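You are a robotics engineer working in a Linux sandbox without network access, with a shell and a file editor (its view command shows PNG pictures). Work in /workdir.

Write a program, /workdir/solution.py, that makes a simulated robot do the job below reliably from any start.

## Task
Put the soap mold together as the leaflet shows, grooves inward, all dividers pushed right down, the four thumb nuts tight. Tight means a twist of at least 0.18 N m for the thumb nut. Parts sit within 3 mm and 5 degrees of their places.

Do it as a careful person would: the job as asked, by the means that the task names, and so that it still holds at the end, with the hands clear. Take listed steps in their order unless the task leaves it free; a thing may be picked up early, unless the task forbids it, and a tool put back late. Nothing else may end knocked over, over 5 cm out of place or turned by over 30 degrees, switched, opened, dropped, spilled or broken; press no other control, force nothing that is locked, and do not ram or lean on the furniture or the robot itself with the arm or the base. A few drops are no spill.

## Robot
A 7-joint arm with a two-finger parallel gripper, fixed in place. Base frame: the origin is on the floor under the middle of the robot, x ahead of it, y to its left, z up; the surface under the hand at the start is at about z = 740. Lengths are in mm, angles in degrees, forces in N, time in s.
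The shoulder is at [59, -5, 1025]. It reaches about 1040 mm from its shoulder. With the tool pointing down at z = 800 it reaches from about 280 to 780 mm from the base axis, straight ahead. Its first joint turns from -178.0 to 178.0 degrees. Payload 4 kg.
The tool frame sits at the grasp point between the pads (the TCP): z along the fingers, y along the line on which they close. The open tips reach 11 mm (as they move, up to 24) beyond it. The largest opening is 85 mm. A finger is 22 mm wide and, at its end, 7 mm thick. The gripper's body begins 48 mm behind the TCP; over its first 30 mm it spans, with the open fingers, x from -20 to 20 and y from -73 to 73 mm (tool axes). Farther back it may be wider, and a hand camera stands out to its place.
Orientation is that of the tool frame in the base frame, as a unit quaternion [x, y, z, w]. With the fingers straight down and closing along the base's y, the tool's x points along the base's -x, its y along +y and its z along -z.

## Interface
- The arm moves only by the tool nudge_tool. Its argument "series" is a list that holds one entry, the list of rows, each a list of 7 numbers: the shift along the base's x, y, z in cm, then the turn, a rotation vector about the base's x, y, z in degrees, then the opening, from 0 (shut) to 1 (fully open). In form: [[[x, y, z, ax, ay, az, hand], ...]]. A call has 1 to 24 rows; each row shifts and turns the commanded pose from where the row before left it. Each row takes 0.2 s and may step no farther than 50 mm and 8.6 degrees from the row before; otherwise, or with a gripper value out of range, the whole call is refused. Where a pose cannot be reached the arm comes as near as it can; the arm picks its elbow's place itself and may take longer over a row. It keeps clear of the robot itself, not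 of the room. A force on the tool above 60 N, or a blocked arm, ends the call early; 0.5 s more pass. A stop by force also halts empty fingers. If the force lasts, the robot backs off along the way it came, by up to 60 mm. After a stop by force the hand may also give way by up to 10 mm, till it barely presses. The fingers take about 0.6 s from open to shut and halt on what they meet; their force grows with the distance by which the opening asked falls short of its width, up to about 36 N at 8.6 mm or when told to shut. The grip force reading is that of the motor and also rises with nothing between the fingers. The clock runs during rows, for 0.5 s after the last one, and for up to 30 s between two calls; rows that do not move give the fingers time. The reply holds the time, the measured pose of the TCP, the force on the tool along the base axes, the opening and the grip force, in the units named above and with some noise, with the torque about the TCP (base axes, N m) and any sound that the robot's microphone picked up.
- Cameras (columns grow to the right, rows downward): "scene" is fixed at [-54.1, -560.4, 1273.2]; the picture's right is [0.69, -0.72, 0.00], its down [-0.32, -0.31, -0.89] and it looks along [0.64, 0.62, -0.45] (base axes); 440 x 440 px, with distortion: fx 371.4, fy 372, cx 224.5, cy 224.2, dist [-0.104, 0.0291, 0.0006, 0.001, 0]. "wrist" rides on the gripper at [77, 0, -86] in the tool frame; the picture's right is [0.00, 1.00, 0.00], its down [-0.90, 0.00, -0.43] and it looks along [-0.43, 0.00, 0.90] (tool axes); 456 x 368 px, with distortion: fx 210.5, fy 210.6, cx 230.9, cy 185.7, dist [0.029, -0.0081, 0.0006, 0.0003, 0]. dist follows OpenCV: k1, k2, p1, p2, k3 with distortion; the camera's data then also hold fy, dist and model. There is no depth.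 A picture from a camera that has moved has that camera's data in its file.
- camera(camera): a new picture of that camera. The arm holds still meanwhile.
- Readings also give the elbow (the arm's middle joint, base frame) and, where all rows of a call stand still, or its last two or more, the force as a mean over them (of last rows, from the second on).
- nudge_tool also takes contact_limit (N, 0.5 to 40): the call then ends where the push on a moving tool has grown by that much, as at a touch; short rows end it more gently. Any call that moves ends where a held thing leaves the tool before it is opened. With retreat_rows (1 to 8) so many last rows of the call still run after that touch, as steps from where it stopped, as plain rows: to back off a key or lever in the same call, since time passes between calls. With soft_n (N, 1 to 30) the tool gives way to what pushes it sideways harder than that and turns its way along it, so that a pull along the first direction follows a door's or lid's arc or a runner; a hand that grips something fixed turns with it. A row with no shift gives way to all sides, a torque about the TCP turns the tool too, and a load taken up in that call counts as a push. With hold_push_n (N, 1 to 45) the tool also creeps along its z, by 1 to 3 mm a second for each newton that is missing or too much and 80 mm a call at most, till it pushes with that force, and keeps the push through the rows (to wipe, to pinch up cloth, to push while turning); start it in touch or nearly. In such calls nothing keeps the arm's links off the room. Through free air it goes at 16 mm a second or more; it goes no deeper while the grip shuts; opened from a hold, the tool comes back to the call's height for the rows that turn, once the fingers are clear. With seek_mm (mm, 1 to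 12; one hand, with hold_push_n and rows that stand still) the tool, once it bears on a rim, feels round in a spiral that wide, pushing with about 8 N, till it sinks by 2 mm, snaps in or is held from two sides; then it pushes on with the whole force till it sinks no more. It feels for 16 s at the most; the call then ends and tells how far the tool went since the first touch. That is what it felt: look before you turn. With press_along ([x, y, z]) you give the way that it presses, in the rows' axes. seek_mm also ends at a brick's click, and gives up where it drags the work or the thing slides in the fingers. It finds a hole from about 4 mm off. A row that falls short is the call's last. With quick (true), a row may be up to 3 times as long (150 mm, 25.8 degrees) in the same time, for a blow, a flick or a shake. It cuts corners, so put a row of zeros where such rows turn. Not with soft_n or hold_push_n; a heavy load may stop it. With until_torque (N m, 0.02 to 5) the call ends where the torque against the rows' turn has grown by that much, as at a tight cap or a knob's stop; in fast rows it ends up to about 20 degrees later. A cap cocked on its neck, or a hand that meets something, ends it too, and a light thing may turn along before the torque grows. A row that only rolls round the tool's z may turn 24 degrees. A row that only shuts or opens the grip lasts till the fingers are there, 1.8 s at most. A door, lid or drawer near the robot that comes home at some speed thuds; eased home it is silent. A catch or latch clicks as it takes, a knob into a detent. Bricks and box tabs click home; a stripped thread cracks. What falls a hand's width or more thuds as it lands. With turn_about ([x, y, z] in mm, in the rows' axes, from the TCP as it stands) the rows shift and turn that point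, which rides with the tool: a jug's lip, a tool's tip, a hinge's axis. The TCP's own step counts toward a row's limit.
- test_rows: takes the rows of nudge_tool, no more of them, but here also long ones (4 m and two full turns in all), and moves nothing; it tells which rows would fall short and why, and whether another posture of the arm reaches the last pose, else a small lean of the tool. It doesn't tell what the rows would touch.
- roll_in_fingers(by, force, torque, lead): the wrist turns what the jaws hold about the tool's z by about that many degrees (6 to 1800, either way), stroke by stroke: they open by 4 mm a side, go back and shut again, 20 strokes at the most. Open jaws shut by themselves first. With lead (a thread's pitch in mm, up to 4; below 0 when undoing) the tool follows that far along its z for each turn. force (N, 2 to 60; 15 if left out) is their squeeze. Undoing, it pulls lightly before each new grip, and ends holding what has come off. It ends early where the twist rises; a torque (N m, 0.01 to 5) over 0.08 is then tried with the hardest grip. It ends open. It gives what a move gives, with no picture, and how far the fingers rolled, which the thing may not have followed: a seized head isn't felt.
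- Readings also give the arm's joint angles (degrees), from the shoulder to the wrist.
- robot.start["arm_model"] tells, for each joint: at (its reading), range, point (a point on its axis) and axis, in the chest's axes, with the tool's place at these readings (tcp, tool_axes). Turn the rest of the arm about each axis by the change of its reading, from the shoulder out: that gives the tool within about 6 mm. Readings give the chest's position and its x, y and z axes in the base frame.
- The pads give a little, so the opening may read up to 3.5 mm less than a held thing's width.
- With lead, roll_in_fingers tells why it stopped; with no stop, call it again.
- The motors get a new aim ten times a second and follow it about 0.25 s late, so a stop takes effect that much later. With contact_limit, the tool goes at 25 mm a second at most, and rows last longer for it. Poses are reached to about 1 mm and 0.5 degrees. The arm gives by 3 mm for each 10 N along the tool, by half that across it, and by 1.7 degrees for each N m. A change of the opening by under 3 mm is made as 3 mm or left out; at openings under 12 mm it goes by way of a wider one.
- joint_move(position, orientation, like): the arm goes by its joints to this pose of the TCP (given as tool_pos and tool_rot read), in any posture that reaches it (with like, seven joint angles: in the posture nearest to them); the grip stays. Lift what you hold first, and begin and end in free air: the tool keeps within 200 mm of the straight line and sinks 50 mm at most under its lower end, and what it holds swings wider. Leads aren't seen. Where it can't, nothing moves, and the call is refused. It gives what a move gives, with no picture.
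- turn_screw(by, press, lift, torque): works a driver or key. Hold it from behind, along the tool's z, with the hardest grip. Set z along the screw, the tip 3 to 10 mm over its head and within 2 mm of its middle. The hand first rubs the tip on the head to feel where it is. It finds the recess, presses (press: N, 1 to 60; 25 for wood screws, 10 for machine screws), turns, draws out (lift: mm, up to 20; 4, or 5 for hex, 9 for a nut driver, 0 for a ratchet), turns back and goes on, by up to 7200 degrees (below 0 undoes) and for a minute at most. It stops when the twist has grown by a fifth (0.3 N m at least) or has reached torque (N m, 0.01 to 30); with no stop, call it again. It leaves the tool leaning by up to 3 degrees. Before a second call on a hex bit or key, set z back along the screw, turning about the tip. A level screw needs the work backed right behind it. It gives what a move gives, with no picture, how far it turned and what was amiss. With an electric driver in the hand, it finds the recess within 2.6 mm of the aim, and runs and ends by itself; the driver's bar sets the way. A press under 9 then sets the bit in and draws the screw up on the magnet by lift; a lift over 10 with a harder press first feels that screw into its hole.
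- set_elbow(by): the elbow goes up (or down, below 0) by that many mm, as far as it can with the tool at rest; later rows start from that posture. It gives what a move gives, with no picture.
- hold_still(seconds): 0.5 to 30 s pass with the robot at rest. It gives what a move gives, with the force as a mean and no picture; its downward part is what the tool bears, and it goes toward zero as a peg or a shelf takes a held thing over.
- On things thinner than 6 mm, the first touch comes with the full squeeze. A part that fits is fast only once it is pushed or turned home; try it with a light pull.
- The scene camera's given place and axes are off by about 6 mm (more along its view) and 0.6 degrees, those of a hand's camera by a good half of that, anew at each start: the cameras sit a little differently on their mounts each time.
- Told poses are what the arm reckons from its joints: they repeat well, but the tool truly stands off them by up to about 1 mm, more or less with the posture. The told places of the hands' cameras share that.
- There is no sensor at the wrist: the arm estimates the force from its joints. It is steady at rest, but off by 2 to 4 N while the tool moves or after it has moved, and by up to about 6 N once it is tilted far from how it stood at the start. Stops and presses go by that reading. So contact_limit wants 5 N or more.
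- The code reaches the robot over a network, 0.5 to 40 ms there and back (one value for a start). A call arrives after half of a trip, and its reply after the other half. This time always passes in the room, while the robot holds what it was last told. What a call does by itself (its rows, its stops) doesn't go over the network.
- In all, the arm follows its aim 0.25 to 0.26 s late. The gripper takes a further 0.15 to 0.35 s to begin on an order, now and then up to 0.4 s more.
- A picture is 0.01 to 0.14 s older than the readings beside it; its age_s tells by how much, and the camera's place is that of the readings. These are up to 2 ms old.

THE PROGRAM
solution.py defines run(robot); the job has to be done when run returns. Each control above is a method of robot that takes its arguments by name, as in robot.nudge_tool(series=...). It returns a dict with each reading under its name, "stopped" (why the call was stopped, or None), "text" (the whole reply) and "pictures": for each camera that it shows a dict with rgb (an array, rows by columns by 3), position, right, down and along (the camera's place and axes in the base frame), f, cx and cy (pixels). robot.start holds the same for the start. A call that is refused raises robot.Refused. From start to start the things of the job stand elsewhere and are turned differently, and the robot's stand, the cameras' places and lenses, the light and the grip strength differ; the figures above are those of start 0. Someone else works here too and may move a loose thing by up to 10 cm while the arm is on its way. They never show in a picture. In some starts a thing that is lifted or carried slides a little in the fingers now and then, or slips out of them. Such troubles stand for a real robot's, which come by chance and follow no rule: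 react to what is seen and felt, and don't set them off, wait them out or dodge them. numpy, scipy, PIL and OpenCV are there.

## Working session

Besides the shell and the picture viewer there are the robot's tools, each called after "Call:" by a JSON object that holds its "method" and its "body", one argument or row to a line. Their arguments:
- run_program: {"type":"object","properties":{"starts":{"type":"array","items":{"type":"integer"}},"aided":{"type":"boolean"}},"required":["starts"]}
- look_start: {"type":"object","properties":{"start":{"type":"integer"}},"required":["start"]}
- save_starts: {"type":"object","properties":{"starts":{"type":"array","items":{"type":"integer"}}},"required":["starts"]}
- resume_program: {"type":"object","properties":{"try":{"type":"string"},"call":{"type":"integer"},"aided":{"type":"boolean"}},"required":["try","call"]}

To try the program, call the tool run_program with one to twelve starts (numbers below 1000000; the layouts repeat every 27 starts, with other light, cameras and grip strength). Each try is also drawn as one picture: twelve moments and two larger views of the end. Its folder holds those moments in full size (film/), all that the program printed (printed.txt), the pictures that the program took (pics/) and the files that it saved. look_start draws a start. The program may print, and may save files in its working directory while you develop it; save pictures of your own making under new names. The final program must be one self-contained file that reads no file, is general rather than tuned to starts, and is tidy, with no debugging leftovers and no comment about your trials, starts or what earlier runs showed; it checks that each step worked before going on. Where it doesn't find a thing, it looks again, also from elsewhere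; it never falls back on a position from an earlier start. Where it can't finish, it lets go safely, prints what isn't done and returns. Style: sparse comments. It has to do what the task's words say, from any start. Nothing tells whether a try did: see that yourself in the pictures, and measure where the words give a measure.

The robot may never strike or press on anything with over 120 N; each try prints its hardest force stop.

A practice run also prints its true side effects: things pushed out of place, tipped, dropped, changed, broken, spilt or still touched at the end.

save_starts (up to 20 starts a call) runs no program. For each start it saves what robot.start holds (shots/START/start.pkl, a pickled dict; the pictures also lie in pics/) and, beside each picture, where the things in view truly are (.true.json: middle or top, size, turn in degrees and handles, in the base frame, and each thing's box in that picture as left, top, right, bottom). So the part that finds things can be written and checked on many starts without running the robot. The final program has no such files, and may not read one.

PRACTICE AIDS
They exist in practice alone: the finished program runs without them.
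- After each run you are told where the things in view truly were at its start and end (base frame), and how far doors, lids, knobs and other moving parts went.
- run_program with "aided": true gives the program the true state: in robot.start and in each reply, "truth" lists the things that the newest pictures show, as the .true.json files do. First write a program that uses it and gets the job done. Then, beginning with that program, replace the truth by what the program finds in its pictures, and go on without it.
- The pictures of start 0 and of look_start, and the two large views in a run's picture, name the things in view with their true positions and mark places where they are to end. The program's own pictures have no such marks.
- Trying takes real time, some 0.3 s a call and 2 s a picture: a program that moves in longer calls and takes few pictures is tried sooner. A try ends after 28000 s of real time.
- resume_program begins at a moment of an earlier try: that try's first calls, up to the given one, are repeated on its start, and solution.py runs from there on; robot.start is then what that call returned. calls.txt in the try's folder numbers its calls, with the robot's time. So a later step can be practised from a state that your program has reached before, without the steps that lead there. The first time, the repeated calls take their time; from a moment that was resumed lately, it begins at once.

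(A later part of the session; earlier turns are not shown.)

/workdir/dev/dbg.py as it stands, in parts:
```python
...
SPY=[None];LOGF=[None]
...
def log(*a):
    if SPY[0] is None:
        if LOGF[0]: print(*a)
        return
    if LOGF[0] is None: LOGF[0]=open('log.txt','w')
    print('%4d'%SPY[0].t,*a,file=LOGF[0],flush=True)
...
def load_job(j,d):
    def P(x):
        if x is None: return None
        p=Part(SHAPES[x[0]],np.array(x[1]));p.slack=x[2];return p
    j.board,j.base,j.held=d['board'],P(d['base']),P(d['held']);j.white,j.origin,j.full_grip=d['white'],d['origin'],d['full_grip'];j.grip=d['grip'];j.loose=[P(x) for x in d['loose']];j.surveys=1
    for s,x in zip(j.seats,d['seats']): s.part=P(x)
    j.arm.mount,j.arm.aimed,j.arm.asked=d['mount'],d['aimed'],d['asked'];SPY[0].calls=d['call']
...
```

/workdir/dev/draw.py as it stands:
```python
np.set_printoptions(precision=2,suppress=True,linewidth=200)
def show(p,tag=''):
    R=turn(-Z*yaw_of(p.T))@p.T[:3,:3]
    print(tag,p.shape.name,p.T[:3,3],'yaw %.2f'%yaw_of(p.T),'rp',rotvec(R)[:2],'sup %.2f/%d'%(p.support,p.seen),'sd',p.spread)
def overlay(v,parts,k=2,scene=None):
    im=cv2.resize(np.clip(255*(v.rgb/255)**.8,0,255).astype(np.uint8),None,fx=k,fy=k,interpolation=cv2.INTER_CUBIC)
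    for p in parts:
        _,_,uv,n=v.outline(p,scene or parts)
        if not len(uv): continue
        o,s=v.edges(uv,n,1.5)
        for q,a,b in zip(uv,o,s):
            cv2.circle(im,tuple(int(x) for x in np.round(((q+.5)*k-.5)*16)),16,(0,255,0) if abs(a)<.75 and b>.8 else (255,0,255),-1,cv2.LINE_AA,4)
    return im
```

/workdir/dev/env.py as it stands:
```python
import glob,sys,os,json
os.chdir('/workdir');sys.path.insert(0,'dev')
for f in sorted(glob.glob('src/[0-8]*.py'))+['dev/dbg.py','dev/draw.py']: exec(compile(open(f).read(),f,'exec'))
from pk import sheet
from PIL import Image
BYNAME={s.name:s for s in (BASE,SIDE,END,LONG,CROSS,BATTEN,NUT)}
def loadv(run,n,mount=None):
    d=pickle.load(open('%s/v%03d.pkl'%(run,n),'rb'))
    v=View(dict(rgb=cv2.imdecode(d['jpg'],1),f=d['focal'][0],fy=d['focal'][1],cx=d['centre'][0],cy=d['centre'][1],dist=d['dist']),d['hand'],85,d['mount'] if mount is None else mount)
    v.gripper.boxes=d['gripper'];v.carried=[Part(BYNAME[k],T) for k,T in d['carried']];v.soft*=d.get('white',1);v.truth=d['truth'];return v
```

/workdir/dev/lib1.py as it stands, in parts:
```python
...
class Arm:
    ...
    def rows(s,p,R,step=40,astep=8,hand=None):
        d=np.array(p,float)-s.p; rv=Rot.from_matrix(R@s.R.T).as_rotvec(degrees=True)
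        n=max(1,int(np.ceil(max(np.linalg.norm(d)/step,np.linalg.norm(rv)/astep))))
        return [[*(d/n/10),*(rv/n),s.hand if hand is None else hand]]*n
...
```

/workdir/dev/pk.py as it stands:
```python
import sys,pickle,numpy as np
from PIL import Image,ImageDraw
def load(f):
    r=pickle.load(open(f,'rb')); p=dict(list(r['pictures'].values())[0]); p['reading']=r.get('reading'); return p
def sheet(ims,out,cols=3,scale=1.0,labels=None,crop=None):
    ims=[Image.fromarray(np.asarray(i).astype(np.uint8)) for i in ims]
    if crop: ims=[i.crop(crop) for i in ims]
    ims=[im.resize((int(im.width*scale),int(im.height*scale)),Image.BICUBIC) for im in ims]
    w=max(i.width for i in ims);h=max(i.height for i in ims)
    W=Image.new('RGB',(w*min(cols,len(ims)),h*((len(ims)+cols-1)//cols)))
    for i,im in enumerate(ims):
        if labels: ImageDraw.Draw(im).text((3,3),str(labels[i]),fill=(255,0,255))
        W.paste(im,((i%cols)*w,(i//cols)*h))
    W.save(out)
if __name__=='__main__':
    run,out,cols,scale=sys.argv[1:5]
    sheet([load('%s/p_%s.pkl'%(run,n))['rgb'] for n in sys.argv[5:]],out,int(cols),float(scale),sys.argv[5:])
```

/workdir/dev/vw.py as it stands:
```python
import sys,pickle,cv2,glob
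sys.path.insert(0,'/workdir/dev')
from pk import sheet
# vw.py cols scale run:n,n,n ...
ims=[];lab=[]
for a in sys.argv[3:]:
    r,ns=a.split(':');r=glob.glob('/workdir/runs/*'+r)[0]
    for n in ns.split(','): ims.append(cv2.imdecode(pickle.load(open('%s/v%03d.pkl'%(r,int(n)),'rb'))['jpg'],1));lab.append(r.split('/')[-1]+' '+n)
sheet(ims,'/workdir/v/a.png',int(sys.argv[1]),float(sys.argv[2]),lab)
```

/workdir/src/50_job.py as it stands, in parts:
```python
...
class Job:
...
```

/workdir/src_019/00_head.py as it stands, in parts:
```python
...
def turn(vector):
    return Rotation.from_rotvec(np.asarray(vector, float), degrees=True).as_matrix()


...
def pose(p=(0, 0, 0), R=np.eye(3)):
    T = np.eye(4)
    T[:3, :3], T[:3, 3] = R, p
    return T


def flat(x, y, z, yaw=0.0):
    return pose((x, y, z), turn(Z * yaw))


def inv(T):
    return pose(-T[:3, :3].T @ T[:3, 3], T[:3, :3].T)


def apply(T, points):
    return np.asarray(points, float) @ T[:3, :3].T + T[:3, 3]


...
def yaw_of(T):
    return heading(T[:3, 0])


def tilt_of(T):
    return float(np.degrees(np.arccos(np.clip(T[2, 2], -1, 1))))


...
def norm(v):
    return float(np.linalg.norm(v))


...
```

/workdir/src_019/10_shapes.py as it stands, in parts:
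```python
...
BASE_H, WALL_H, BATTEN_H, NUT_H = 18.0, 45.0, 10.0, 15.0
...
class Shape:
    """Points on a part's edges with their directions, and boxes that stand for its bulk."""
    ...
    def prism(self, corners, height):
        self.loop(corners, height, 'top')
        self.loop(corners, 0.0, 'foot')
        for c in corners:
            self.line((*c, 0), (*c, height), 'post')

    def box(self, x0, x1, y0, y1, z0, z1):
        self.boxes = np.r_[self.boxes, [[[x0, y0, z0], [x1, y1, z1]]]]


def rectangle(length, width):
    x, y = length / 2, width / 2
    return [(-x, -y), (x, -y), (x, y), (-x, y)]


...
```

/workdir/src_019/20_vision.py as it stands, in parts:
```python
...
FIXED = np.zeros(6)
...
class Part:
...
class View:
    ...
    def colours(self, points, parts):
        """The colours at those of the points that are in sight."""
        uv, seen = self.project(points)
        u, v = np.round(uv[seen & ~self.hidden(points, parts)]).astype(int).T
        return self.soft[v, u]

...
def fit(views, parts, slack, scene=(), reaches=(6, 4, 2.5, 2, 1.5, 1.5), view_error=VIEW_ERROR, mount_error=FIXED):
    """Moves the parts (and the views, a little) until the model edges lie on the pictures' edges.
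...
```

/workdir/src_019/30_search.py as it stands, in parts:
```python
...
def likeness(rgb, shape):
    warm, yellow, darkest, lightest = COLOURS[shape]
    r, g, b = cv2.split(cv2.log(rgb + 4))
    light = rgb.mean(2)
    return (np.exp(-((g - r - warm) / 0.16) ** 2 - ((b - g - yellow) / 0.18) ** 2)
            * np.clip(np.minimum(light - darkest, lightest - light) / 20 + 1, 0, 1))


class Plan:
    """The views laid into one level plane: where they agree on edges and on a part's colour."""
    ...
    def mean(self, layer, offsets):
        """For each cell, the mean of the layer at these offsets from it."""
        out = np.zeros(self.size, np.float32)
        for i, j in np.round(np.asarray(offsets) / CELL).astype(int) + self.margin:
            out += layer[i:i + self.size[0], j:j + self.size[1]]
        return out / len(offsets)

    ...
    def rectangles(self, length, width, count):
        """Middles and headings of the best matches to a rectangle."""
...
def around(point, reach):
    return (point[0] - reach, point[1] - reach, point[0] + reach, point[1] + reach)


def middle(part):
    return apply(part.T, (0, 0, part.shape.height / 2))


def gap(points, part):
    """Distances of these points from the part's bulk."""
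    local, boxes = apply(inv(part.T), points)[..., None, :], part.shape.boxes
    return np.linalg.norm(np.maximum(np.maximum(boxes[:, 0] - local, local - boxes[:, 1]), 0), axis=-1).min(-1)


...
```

```bash
cd /workdir && cat > dev/drops.py <<'E'
exec(open('/workdir/dev/env.py').read())
import re
class FakeRobot:
    def __init__(s): s.start=pickle.load(open('shots/0/start.pkl','rb'))
def offline_job(d):
    j=Job(FakeRobot());SPY[0]=type('S',(),dict(calls=0,truth=None,t=0))();load_job(j,d);SPY[0]=None;return j
def drops():
    for f in sorted(glob.glob('runs/019_*/log.txt')):
        run=os.path.dirname(f);prev={}
        for l in open(f):
            m=re.search(r'DROP (.*?) (\d+) \[(.*?)\] (\d+) (.*)',l)
            if m: yield run,BYNAME[m.group(1)],np.array(m.group(3).split(),float),int(m.group(4)),eval(m.group(5))
def load_drop(run,n):
    j=offline_job(pickle.load(open('%s/job_drop%d.pkl'%(run,n),'rb')))
    return j,[loadv(run,n+k) for k in range(4)]
E
cat > /tmp/f1.py <<'E'
exec(open('/workdir/dev/drops.py').read())
def slab(shape):
    s=Shape(shape.name,shape.length,shape.width,shape.height)
    s.prism(rectangle(shape.length,shape.width),shape.height)
    s.box(-shape.length/2,shape.length/2,-shape.width/2,shape.width/2,0,shape.height)
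    return s
def find_fallen(shape,views,area,scene,floor):
    plain,centre=slab(shape),flat(0,0,shape.height/2)
    tries=[];t0=time.time()
    for z in (755,770,790,815):
        plan=Plan(views,shape,z,area)
        for width,rolls in ((WALL_H,(90,)),(0.6*WALL_H+0.5*shape.width,(0,45,-45))):
            for x,y,yaw in plan.rectangles(shape.length,width,3):
                for roll,pitch in product(rolls,(0,) if z<760 else (0,-13,13)):
                    p=Part(plain,flat(x,y,z-shape.width/2,yaw)@pose(R=turn(Y*pitch)@turn(X*roll))@inv(centre))
                    p.how=(z,roll,pitch)
                    tries.append(p)
    t1=time.time()
    for p in tries:
        p.T0=p.T
        fit(views,[p],(10,10,10,20,8,8),scene,(9,6,4,2.5,1.5),FIXED)
    tries.sort(key=lambda p:-p.support)
    print('   n',len(tries),'t %.1f %.1f'%(t1-t0,time.time()-t1))
    return tries
sel=sys.argv[1:]
for run,shape,at,n,truth in drops():
    if sel and '%s:%d'%(run.split('start')[1],n) not in sel: continue
    j,views=load_drop(run,n)
    new=[t for t in truth if not any(norm(middle(p)-t[0])<10 for p in j.scene)]
    print(run,n,shape.name,new)
    tries=find_fallen(shape,views,around(at,200),j.scene,j.floor)
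    for p in tries[:6]:
        print('    ',p.how,middle(p),'yaw %.0f tilt %.0f sup %.2f/%d'%(yaw_of(p.T),tilt_of(p.T),p.support,p.seen),'err %.1f'%min(norm(middle(p)-t[0]) for t in new))
E
python3 /tmp/f1.py 11:42 11:56 15:51 3:50 6:81 9:23
```

```text
runs/019_start11 42 end [([699.0, 265.0, 765.0], -179.0, 58)]
   n 120 t 0.3 7.2
     (755, 45, 0) [562.84 309.8  734.99] yaw 1 tilt 38 sup 0.64/128 err 146.4
     (770, 45, 0) [560.03 309.48 736.57] yaw 1 tilt 38 sup 0.63/122 err 148.7
     (770, 45, 13) [568.18 309.59 736.5 ] yaw 1 tilt 38 sup 0.62/123 err 141.1
     (755, 90, 0) [700.56 308.36 732.91] yaw 1 tilt 53 sup 0.59/386 err 54.0
     (755, 0, 0) [567.91 311.48 747.38] yaw 1 tilt 12 sup 0.59/70 err 140.2
     (755, 45, 0) [528.37 309.15 735.92] yaw 1 tilt 38 sup 0.57/114 err 178.6
runs/019_start11 56 long divider [([713.0, -4.0, 769.0], -28.0, 90)]
   n 120 t 0.4 4.6
     (790, 90, 13) [713.85  -4.6  768.21] yaw 151 tilt 91 sup 0.95/476 err 1.3
     (770, -45, 0) [713.87  -4.59 768.14] yaw 151 tilt 89 sup 0.95/475 err 1.4
     (790, 90, 0) [895.09 162.19 803.39] yaw 86 tilt 57 sup 0.95/83 err 248.9
     (770, 90, 0) [713.88  -4.61 768.14] yaw 151 tilt 91 sup 0.95/476 err 1.4
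     (790, 90, -13) [713.88  -4.61 768.16] yaw 151 tilt 91 sup 0.95/476 err 1.4
     (770, -45, -13) [713.88  -4.6  768.12] yaw 151 tilt 89 sup 0.95/475 err 1.4
runs/019_start15 51 long divider [([621.0, -151.0, 772.0], 0.0, 3), ([613.0, -86.0, 782.0], 24.0, 103)]
   n 120 t 0.4 6.4
     (755, 45, 0) [726.78  53.4  749.32] yaw 90 tilt 43 sup 1.00/44 err 182.9
     (770, 0, 0) [735.73  52.55 745.47] yaw 90 tilt 16 sup 0.97/191 err 188.7
     (815, 45, 0) [797.14  70.27 813.89] yaw 93 tilt 56 sup 0.87/89 err 243.6
     (770, 90, -13) [613.76 -86.27 782.29] yaw 24 tilt 78 sup 0.86/523 err 0.9
     (790, 90, 0) [613.79 -86.26 782.3 ] yaw 24 tilt 78 sup 0.86/523 err 0.9
     (770, 90, 0) [613.79 -86.26 782.28] yaw 24 tilt 78 sup 0.86/521 err 0.9
runs/019_start3 50 long divider [([613.0, -34.0, 777.0], 0.0, 37)]
   n 120 t 0.4 9.2
     (770, 45, 0) [680.68 171.52 753.63] yaw 89 tilt 57 sup 0.96/104 err 217.6
     (770, -45, 13) [612.23 -33.27 778.33] yaw 0 tilt 37 sup 0.83/557 err 1.7
     (790, -45, 13) [612.3  -33.27 778.72] yaw 0 tilt 36 sup 0.81/563 err 2.0
     (790, -45, 0) [612.3  -33.27 778.72] yaw 0 tilt 36 sup 0.81/563 err 2.0
     (770, 45, -13) [680.18 183.9  754.45] yaw 89 tilt 59 sup 0.79/139 err 229.1
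     (790, -45, -13) [612.33 -33.27 778.87] yaw 0 tilt 37 sup 0.76/562 err 2.1
runs/019_start6 81 long divider [([607.0, 31.0, 798.0], 20.0, 90)]
   n 120 t 0.4 8.2
     (770, 90, 0) [607.58  31.72 797.39] yaw 19 tilt 90 sup 0.86/444 err 1.1
     (755, 90, 0) [607.59  31.74 797.34] yaw 19 tilt 90 sup 0.86/451 err 1.2
     (770, 90, -13) [607.58  31.76 797.39] yaw 19 tilt 90 sup 0.85/448 err 1.1
     (770, 90, 13) [607.58  31.76 797.4 ] yaw 19 tilt 90 sup 0.85/448 err 1.1
     (790, 90, -13) [607.57  31.76 797.4 ] yaw 19 tilt 90 sup 0.85/448 err 1.1
     (815, -45, -13) [607.45  31.42 798.19] yaw 19 tilt 86 sup 0.78/413 err 0.6
runs/019_start9 23 side [([515.0, 296.0, 771.0], 180.0, 0), ([588.0, 194.0, 807.0], 50.0, 26)]
   n 120 t 0.5 10.5
     (770, 90, 0) [612.91 217.73 765.81] yaw 50 tilt 82 sup 0.68/354 err 53.7
     (755, 0, 0) [431.12 296.44 771.31] yaw 0 tilt 1 sup 0.62/466 err 83.9
     (770, 90, 0) [594.33 195.72 763.12] yaw 50 tilt 82 sup 0.59/338 err 44.4
     (770, 90, 0) [578.73 177.03 760.72] yaw 50 tilt 82 sup 0.57/313 err 50.2
     (755, 0, 0) [406.05 296.37 771.2 ] yaw 0 tilt 1 sup 0.55/405 err 109.0
     (815, 90, 0) [607.02 212.59 801.07] yaw 49 tilt 75 sup 0.51/521 err 27.3
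```

```bash
cd /workdir && cat > /tmp/f1.py <<'E'
exec(open('/workdir/dev/drops.py').read())
def slab(shape):
    s=Shape(shape.name,shape.length,shape.width,shape.height)
    s.prism(rectangle(shape.length,shape.width),shape.height)
    s.box(-shape.length/2,shape.length/2,-shape.width/2,shape.width/2,0,shape.height)
    return s
def skin(shape):
    return np.array([(x*shape.length,y*(shape.width/2+0.3),z*shape.height) for x in np.linspace(-.45,.45,10) for y in (-1,1) for z in (.2,.8)]+[(x*shape.length,0,z) for x in np.linspace(-.45,.45,10) for z in (-.3,shape.height+.3)])
def find_fallen(shape,views,area,scene,floor):
    plain,centre=slab(shape),flat(0,0,shape.height/2)
    tries=[];t0=time.time()
    for z in (755,770,790,810,830):
        plan=Plan(views,shape,z,area)
        for width,rolls in ((WALL_H,(90,50,-50)),(0.3*WALL_H+0.7*shape.width,(0,30,-30))):
            for x,y,yaw in plan.rectangles(shape.length,width,3):
                for roll,pitch in product(rolls,(0,) if z<760 else (0,-13,13)):
                    R=turn(Y*pitch)@turn(X*roll)
                    p=Part(plain,flat(x,y,z-shape.width/2-18*R[2,2]**2,yaw)@pose(R=R)@inv(centre))
                    p.how=(z,roll,pitch)
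                    tries.append(p)
    t1=time.time()
    for p in tries:
        p.T0=p.T
        fit(views,[p],(10,10,10,20,8,8),scene,(9,6,4,2.5,1.5),FIXED)
        c=np.vstack([v.colours(apply(p.T,skin(shape)),scene+[p]) for v in views])
        p.col=likeness(c[None],shape).mean() if len(c) else 0
        p.ncol=len(c)
        pts=apply(p.T,plain.points)
        p.low=pts[:,2].min()
        p.inside=max((gap(pts,q)==0).mean() for q in scene)
    print('   n',len(tries),'t %.1f %.1f'%(t1-t0,time.time()-t1))
    return tries
out={}
k,m=int(sys.argv[1]),int(sys.argv[2])
for i,(run,shape,at,n,truth) in enumerate(drops()):
    if i%m!=k: continue
    j,views=load_drop(run,n)
    new=[t for t in truth if not any(norm(middle(p)-t[0])<10 for p in j.scene)]
    if not any(t[2]>10 or t[0][2]>776 for t in new): continue
    print(run,n,shape.name,new,flush=True)
    tries=find_fallen(shape,views,around(at,200),j.scene,j.floor)
    out[run,n]=(shape.name,new,[(p.how,p.T,p.support,p.seen,p.col,p.ncol,p.low,p.inside) for p in tries])
pickle.dump(out,open('/tmp/fall%d.pkl'%k,'wb'))
E
(python3 /tmp/f1.py 0 2 > /tmp/f0.txt &  python3 /tmp/f1.py 1 2 > /tmp/f1.txt; wait); tail -n 4 /tmp/f0.txt /tmp/f1.txt
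```

```text
==> /tmp/f0.txt <==
runs/019_start9 23 side [([515.0, 296.0, 771.0], 180.0, 0), ([588.0, 194.0, 807.0], 50.0, 26)]
   n 234 t 0.7 22.3
runs/019_start9 51 long divider [([529.0, -22.0, 769.0], -26.0, 90), ([506.0, -27.0, 773.0], 47.0, 90)]
   n 234 t 0.5 15.4

==> /tmp/f1.txt <==
runs/019_start9 44 long divider [([529.0, -22.0, 769.0], -26.0, 90)]
   n 234 t 0.7 13.2
runs/019_start9 72 cross divider [([516.0, -179.0, 771.0], 0.0, 5), ([514.0, -219.0, 772.0], 0.0, 2), ([507.0, -198.0, 777.0], 0.0, 54)]
   n 225 t 0.4 17.2
```

```bash
cd /workdir && cat > /tmp/f2.py <<'E'
exec(open('/workdir/dev/env.py').read())
out={}
for k in (0,1): out.update(pickle.load(open('/tmp/fall%d.pkl'%k,'rb')))
for (run,n),(name,new,tries) in sorted(out.items()):
    s=BYNAME[name];rows=[]
    for how,T,sup,seen,col,ncol,low,inside in tries:
        c=apply(T,(0,0,s.height/2));err=min(norm(c-t[0]) for t in new)
        merit=sup*min(1,seen/(1.5*s.length+60))**.5*min(1,0.4+col)*(low>735)*(inside<.1)
        rows.append((merit,err,how,sup,seen,col,low,inside,tilt_of(T)))
    rows.sort(key=lambda r:-r[0])
    f=lambda r:'m %.2f e %.1f %s sup %.2f/%d col %.2f low %.0f in %.2f tilt %.0f'%r
    good=[r for r in rows if r[1]<4];bad=[r for r in rows if r[1]>8]
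    print(run[14:],n,name[:5],'OK ' if rows[0][1]<4 else 'BAD',len(good),f(good[0]) if good else new,'|',f(bad[0]))
E
python3 /tmp/f2.py
```

```text
11 42 end BAD 0 [([699.0, 265.0, 765.0], -179.0, 58)] | m 0.50 e 89.5 (810, 90, 13) sup 0.50/354 col 0.60 low 791 in 0.05 tilt 103
11 49 end BAD 4 m 0.34 e 3.9 (810, -30, 0) sup 0.43/544 col 0.38 low 769 in 0.00 tilt 35 | m 0.53 e 42.4 (770, 90, 0) sup 0.55/460 col 0.57 low 771 in 0.00 tilt 86
11 56 long  BAD 22 m 0.00 e 1.4 (755, 90, 0) sup 0.94/475 col 0.84 low 766 in 0.35 tilt 91 | m 0.48 e 162.2 (810, -30, 0) sup 0.84/190 col 0.43 low 774 in 0.00 tilt 34
11 63 long  OK  8 m 0.90 e 1.5 (770, 0, 0) sup 0.90/565 col 0.76 low 747 in 0.00 tilt 3 | m 0.50 e 13.4 (770, 50, 0) sup 0.56/328 col 0.74 low 742 in 0.06 tilt 57
11 77 cross OK  19 m 0.87 e 0.4 (790, 50, 13) sup 0.87/428 col 0.85 low 768 in 0.00 tilt 89 | m 0.60 e 12.3 (790, -50, 0) sup 0.60/427 col 0.77 low 767 in 0.00 tilt 91
11 84 cross OK  29 m 0.91 e 1.1 (770, -50, 13) sup 0.91/323 col 0.84 low 764 in 0.00 tilt 88 | m 0.53 e 17.7 (755, 90, 0) sup 0.53/316 col 0.77 low 763 in 0.00 tilt 92
12 16 side OK  8 m 0.94 e 1.1 (755, 90, 0) sup 0.94/522 col 0.85 low 749 in 0.00 tilt 91 | m 0.82 e 29.9 (770, 90, 0) sup 0.83/490 col 0.81 low 750 in 0.06 tilt 90
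12 23 side OK  8 m 0.86 e 0.8 (755, 90, 0) sup 0.88/491 col 0.82 low 749 in 0.00 tilt 91 | m 0.75 e 28.7 (755, 90, 0) sup 0.75/636 col 0.81 low 749 in 0.00 tilt 90
12 49 long  BAD 23 m 0.00 e 0.3 (755, 90, 0) sup 0.92/492 col 0.78 low 766 in 0.29 tilt 91 | m 0.50 e 161.5 (810, -30, 0) sup 0.62/279 col 0.56 low 769 in 0.00 tilt 33
12 56 long  BAD 6 m 0.00 e 1.3 (770, 90, 0) sup 0.74/402 col 0.78 low 765 in 0.33 tilt 91 | m 0.49 e 12.2 (770, 50, 0) sup 0.52/348 col 0.78 low 741 in 0.03 tilt 49
12 63 cross OK  17 m 0.92 e 1.0 (755, 50, 0) sup 0.92/344 col 0.76 low 766 in 0.00 tilt 86 | m 0.56 e 17.2 (770, -50, -13) sup 0.56/327 col 0.72 low 764 in 0.00 tilt 84
12 70 cross OK  29 m 0.92 e 1.4 (770, 50, -13) sup 0.92/393 col 0.80 low 767 in 0.00 tilt 87 | m 0.65 e 11.9 (790, 90, 0) sup 0.65/419 col 0.76 low 770 in 0.00 tilt 93
12 77 cross OK  12 m 0.78 e 1.0 (755, 90, 0) sup 0.85/254 col 0.70 low 766 in 0.00 tilt 93 | m 0.64 e 19.6 (810, 30, 0) sup 0.68/265 col 0.61 low 766 in 0.00 tilt 30
15 23 side OK  10 m 0.86 e 1.2 (755, 90, 0) sup 0.88/488 col 0.69 low 748 in 0.00 tilt 90 | m 0.71 e 21.9 (790, 0, 0) sup 0.71/682 col 0.60 low 749 in 0.00 tilt 1
15 51 long  OK  21 m 0.87 e 0.9 (810, 50, 13) sup 0.87/521 col 0.82 low 765 in 0.03 tilt 78 | m 0.65 e 33.5 (790, 90, 13) sup 0.65/481 col 0.77 low 769 in 0.00 tilt 79
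15 65 cross OK  11 m 0.77 e 1.2 (755, 90, 0) sup 0.77/339 col 0.77 low 761 in 0.00 tilt 90 | m 0.54 e 19.0 (790, 50, 0) sup 0.56/277 col 0.63 low 763 in 0.00 tilt 42
15 74 cross OK  8 m 0.89 e 0.5 (770, 0, 0) sup 0.89/447 col 0.74 low 748 in 0.00 tilt 1 | m 0.63 e 22.7 (810, 0, 0) sup 0.66/444 col 0.54 low 766 in 0.00 tilt 2
17 23 side OK  4 m 0.77 e 0.9 (810, 0, -13) sup 0.87/654 col 0.48 low 766 in 0.02 tilt 9 | m 0.69 e 29.3 (790, 0, 0) sup 0.69/563 col 0.63 low 749 in 0.00 tilt 1
17 37 end OK  12 m 0.56 e 3.9 (790, 50, 13) sup 0.56/465 col 0.81 low 764 in 0.08 tilt 76 | m 0.51 e 126.9 (830, 0, 0) sup 0.51/390 col 0.83 low 779 in 0.00 tilt 9
17 58 cross BAD 36 m 0.00 e 1.1 (755, 90, 0) sup 0.89/423 col 0.80 low 765 in 0.23 tilt 94 | m 0.42 e 10.7 (790, 50, -13) sup 0.42/325 col 0.72 low 767 in 0.01 tilt 68
17 65 cross BAD 0 [([573.0, 128.0, 769.0], 11.0, 90), ([563.0, -168.0, 771.0], 0.0, 0)] | m 0.56 e 15.3 (810, 0, 13) sup 0.56/522 col 0.72 low 745 in 0.00 tilt 8
17 72 cross OK  5 m 0.58 e 2.1 (790, 0, -13) sup 0.58/542 col 0.66 low 744 in 0.00 tilt 4 | m 0.54 e 16.8 (770, 90, 13) sup 0.59/439 col 0.51 low 756 in 0.00 tilt 88
3 50 long  OK  8 m 0.83 e 1.7 (770, -30, 0) sup 0.83/562 col 0.83 low 750 in 0.02 tilt 36 | m 0.53 e 182.5 (810, 90, -13) sup 0.63/333 col 0.53 low 794 in 0.00 tilt 88
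3 57 long  OK  17 m 0.84 e 0.8 (790, 50, 13) sup 0.84/534 col 0.72 low 762 in 0.00 tilt 88 | m 0.65 e 13.8 (770, -50, -13) sup 0.68/366 col 0.79 low 763 in 0.00 tilt 88
3 78 cross OK  22 m 0.86 e 1.6 (790, 0, 0) sup 0.86/484 col 0.64 low 746 in 0.00 tilt 1 | m 0.67 e 9.0 (770, 50, 13) sup 0.67/421 col 0.73 low 750 in 0.00 tilt 68
5 116 long  OK  12 m 0.78 e 1.4 (790, 50, 0) sup 0.79/397 col 0.73 low 767 in 0.00 tilt 85 | m 0.45 e 56.7 (790, 90, 0) sup 0.45/516 col 0.85 low 768 in 0.05 tilt 90
5 123 cross OK  14 m 0.68 e 2.3 (790, -50, 13) sup 0.68/407 col 0.74 low 770 in 0.02 tilt 78 | m 0.59 e 29.2 (790, 90, -13) sup 0.59/339 col 0.69 low 764 in 0.07 tilt 102
5 130 cross OK  3 m 0.50 e 3.3 (790, 0, 0) sup 0.52/481 col 0.56 low 749 in 0.00 tilt 5 | m 0.40 e 20.8 (810, 50, 0) sup 0.44/292 col 0.51 low 777 in 0.00 tilt 54
5 137 cross OK  24 m 0.81 e 0.4 (810, -50, 13) sup 0.81/439 col 0.74 low 771 in 0.06 tilt 79 | m 0.71 e 9.1 (790, 90, 13) sup 0.71/431 col 0.69 low 772 in 0.07 tilt 101
6 81 long  OK  14 m 0.86 e 1.1 (770, 90, 0) sup 0.86/444 col 0.75 low 749 in 0.00 tilt 90 | m 0.66 e 22.7 (810, 90, -13) sup 0.66/428 col 0.67 low 758 in 0.00 tilt 89
6 88 long  OK  8 m 0.78 e 0.3 (790, -50, 13) sup 0.78/433 col 0.83 low 766 in 0.05 tilt 89 | m 0.65 e 12.2 (790, 90, 13) sup 0.65/425 col 0.83 low 770 in 0.00 tilt 90
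6 95 cross OK  16 m 0.66 e 2.2 (770, -50, 0) sup 0.66/416 col 0.76 low 766 in 0.09 tilt 94 | m 0.44 e 125.5 (810, 50, 13) sup 0.66/337 col 0.27 low 787 in 0.00 tilt 89
6 102 cross OK  18 m 0.65 e 0.6 (770, 90, -13) sup 0.65/394 col 0.75 low 771 in 0.03 tilt 97 | m 0.50 e 19.5 (770, 90, 0) sup 0.50/301 col 0.72 low 769 in 0.07 tilt 100
6 109 cross BAD 1 m 0.39 e 2.7 (790, 0, 0) sup 0.45/424 col 0.47 low 749 in 0.00 tilt 5 | m 0.42 e 14.9 (770, 0, 0) sup 0.44/512 col 0.55 low 740 in 0.00 tilt 2
8 50 long  OK  15 m 0.90 e 0.6 (770, -50, 13) sup 0.90/482 col 0.72 low 761 in 0.00 tilt 92 | m 0.69 e 25.8 (770, 90, 0) sup 0.69/450 col 0.72 low 763 in 0.00 tilt 88
8 57 long  OK  17 m 0.90 e 0.7 (790, 50, 0) sup 0.90/532 col 0.74 low 762 in 0.00 tilt 90 | m 0.62 e 13.3 (790, 0, 13) sup 0.62/622 col 0.65 low 748 in 0.00 tilt 3
8 64 cross OK  13 m 0.77 e 0.9 (770, 50, -13) sup 0.77/438 col 0.87 low 766 in 0.00 tilt 91 | m 0.52 e 15.6 (755, 90, 0) sup 0.52/429 col 0.81 low 763 in 0.00 tilt 93
8 71 cross OK  27 m 0.82 e 0.8 (790, -50, -13) sup 0.82/437 col 0.76 low 762 in 0.00 tilt 89 | m 0.54 e 15.3 (770, 90, -13) sup 0.54/461 col 0.82 low 765 in 0.00 tilt 94
8 78 cross OK  22 m 0.79 e 0.2 (755, 50, 0) sup 0.79/464 col 0.90 low 766 in 0.00 tilt 88 | m 0.53 e 14.2 (790, -50, -13) sup 0.53/457 col 0.83 low 766 in 0.00 tilt 92
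9 23 side OK  3 m 0.90 e 0.8 (830, 30, 0) sup 0.90/723 col 0.60 low 767 in 0.00 tilt 26 | m 0.73 e 29.6 (830, 30, 0) sup 0.76/724 col 0.56 low 765 in 0.02 tilt 26
9 44 long  BAD 22 m 0.00 e 0.5 (755, 90, 0) sup 0.93/482 col 0.82 low 766 in 0.27 tilt 91 | m 0.54 e 211.1 (810, -30, 0) sup 0.69/277 col 0.54 low 767 in 0.00 tilt 30
9 51 long  OK  32 m 0.86 e 1.0 (790, -50, -13) sup 0.87/390 col 0.83 low 769 in 0.00 tilt 89 | m 0.56 e 25.4 (790, 50, 13) sup 0.58/377 col 0.83 low 766 in 0.05 tilt 85
9 72 cross BAD 5 m 0.57 e 1.1 (790, -50, 0) sup 0.68/330 col 0.44 low 760 in 0.00 tilt 53 | m 0.55 e 14.3 (830, -30, 0) sup 0.55/471 col 0.69 low 770 in 0.00 tilt 40
```

```bash
cd /workdir && cat dev/kin.py; python3 - <<'E'
import pickle
s=pickle.load(open('shots/0/start.pkl','rb'))
print(s['arm_model'])
E
python3 dev/vw.py 4 0.9 019_start11:42,43,44,45 019_start17:37,38,39,40
```

```text
import numpy as np,pickle
from scipy.spatial.transform import Rotation as Rot
np.set_printoptions(precision=1,suppress=True,linewidth=200)
def fk(m,q,chest):
    R=np.eye(3);t=np.zeros(3);pts=[];ax=[]
    for p,a,q0,qi in zip(m['point'],m['axis'],m['at'],q):
        p=np.array(p);a=np.array(a);a=a/np.linalg.norm(a)
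        pts.append(R@p+t+chest);ax.append(R@a)
        Ri=Rot.from_rotvec(a*np.radians(qi-q0)).as_matrix()
        t=R@(p-Ri@p)+t;R=R@Ri
    return R@np.array(m['tcp'])+t+chest,R@np.array(m['tool_axes']).T,np.array(pts),np.array(ax)
if __name__=='__main__':
    for s in [0,1,8]:
        st=pickle.load(open('shots/%d/start.pkl'%s,'rb'));m=st['arm_model'];ch=np.array(st['chest position'])
        print(m['at'])
        for q in [[0]*7,[0,30,0,80,0,70,90],[30,30,0,80,0,70,90],[0,30,0,80,0,70,0],[20.6, 77.3, -90.0, 29.1, 83.7, 101.3, 130.1]]:
            p,R,pts,ax=fk(m,q,ch);print(q,p,R.T.ravel())
            if q==[0]*7: print(pts.tolist() and pts.ravel(),ax.ravel())
    print([ (s,pickle.load(open('shots/%d/start.pkl'%s,'rb'))['arm_model']['at']) for s in range(2,27,3)])
{'at': [-15.51, 25.77, -51.13, 87.92, 20.44, 76.12, 142.24], 'range': [[-175.0, 175.0], [-126.0, 126.0], [-175.0, 175.0], [2.0, 145.0], [-175.0, 175.0], [-117.0, 117.0], [-175.0, 175.0]], 'point': [[60.0, 0.0, -128.4], [58.6, -5.2, 0.0], [145.0, -35.8, 189.5], [229.9, -55.2, 381.1], [386.6, 73.8, 333.2], [467.8, 136.9, 307.8], [467.8, 136.9, 140.3]], 'axis': [[0.0, 0.0, 1.0], [0.2674, 0.9636, 0.0], [-0.4189, 0.1163, -0.9006], [-0.5078, 0.7922, 0.3385], [-0.7675, -0.5944, 0.24], [-0.6124, 0.7905, -0.0005], [-0.0003, 0.0004, 1.0]], 'slides': [False, False, False, False, False, False, False], 'tcp': [467.8, 136.9, -1.7], 'tool_axes': [[-1.0, -0.0001, -0.0003], [-0.0001, 1.0, -0.0004], [0.0003, -0.0004, -1.0]]}
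```

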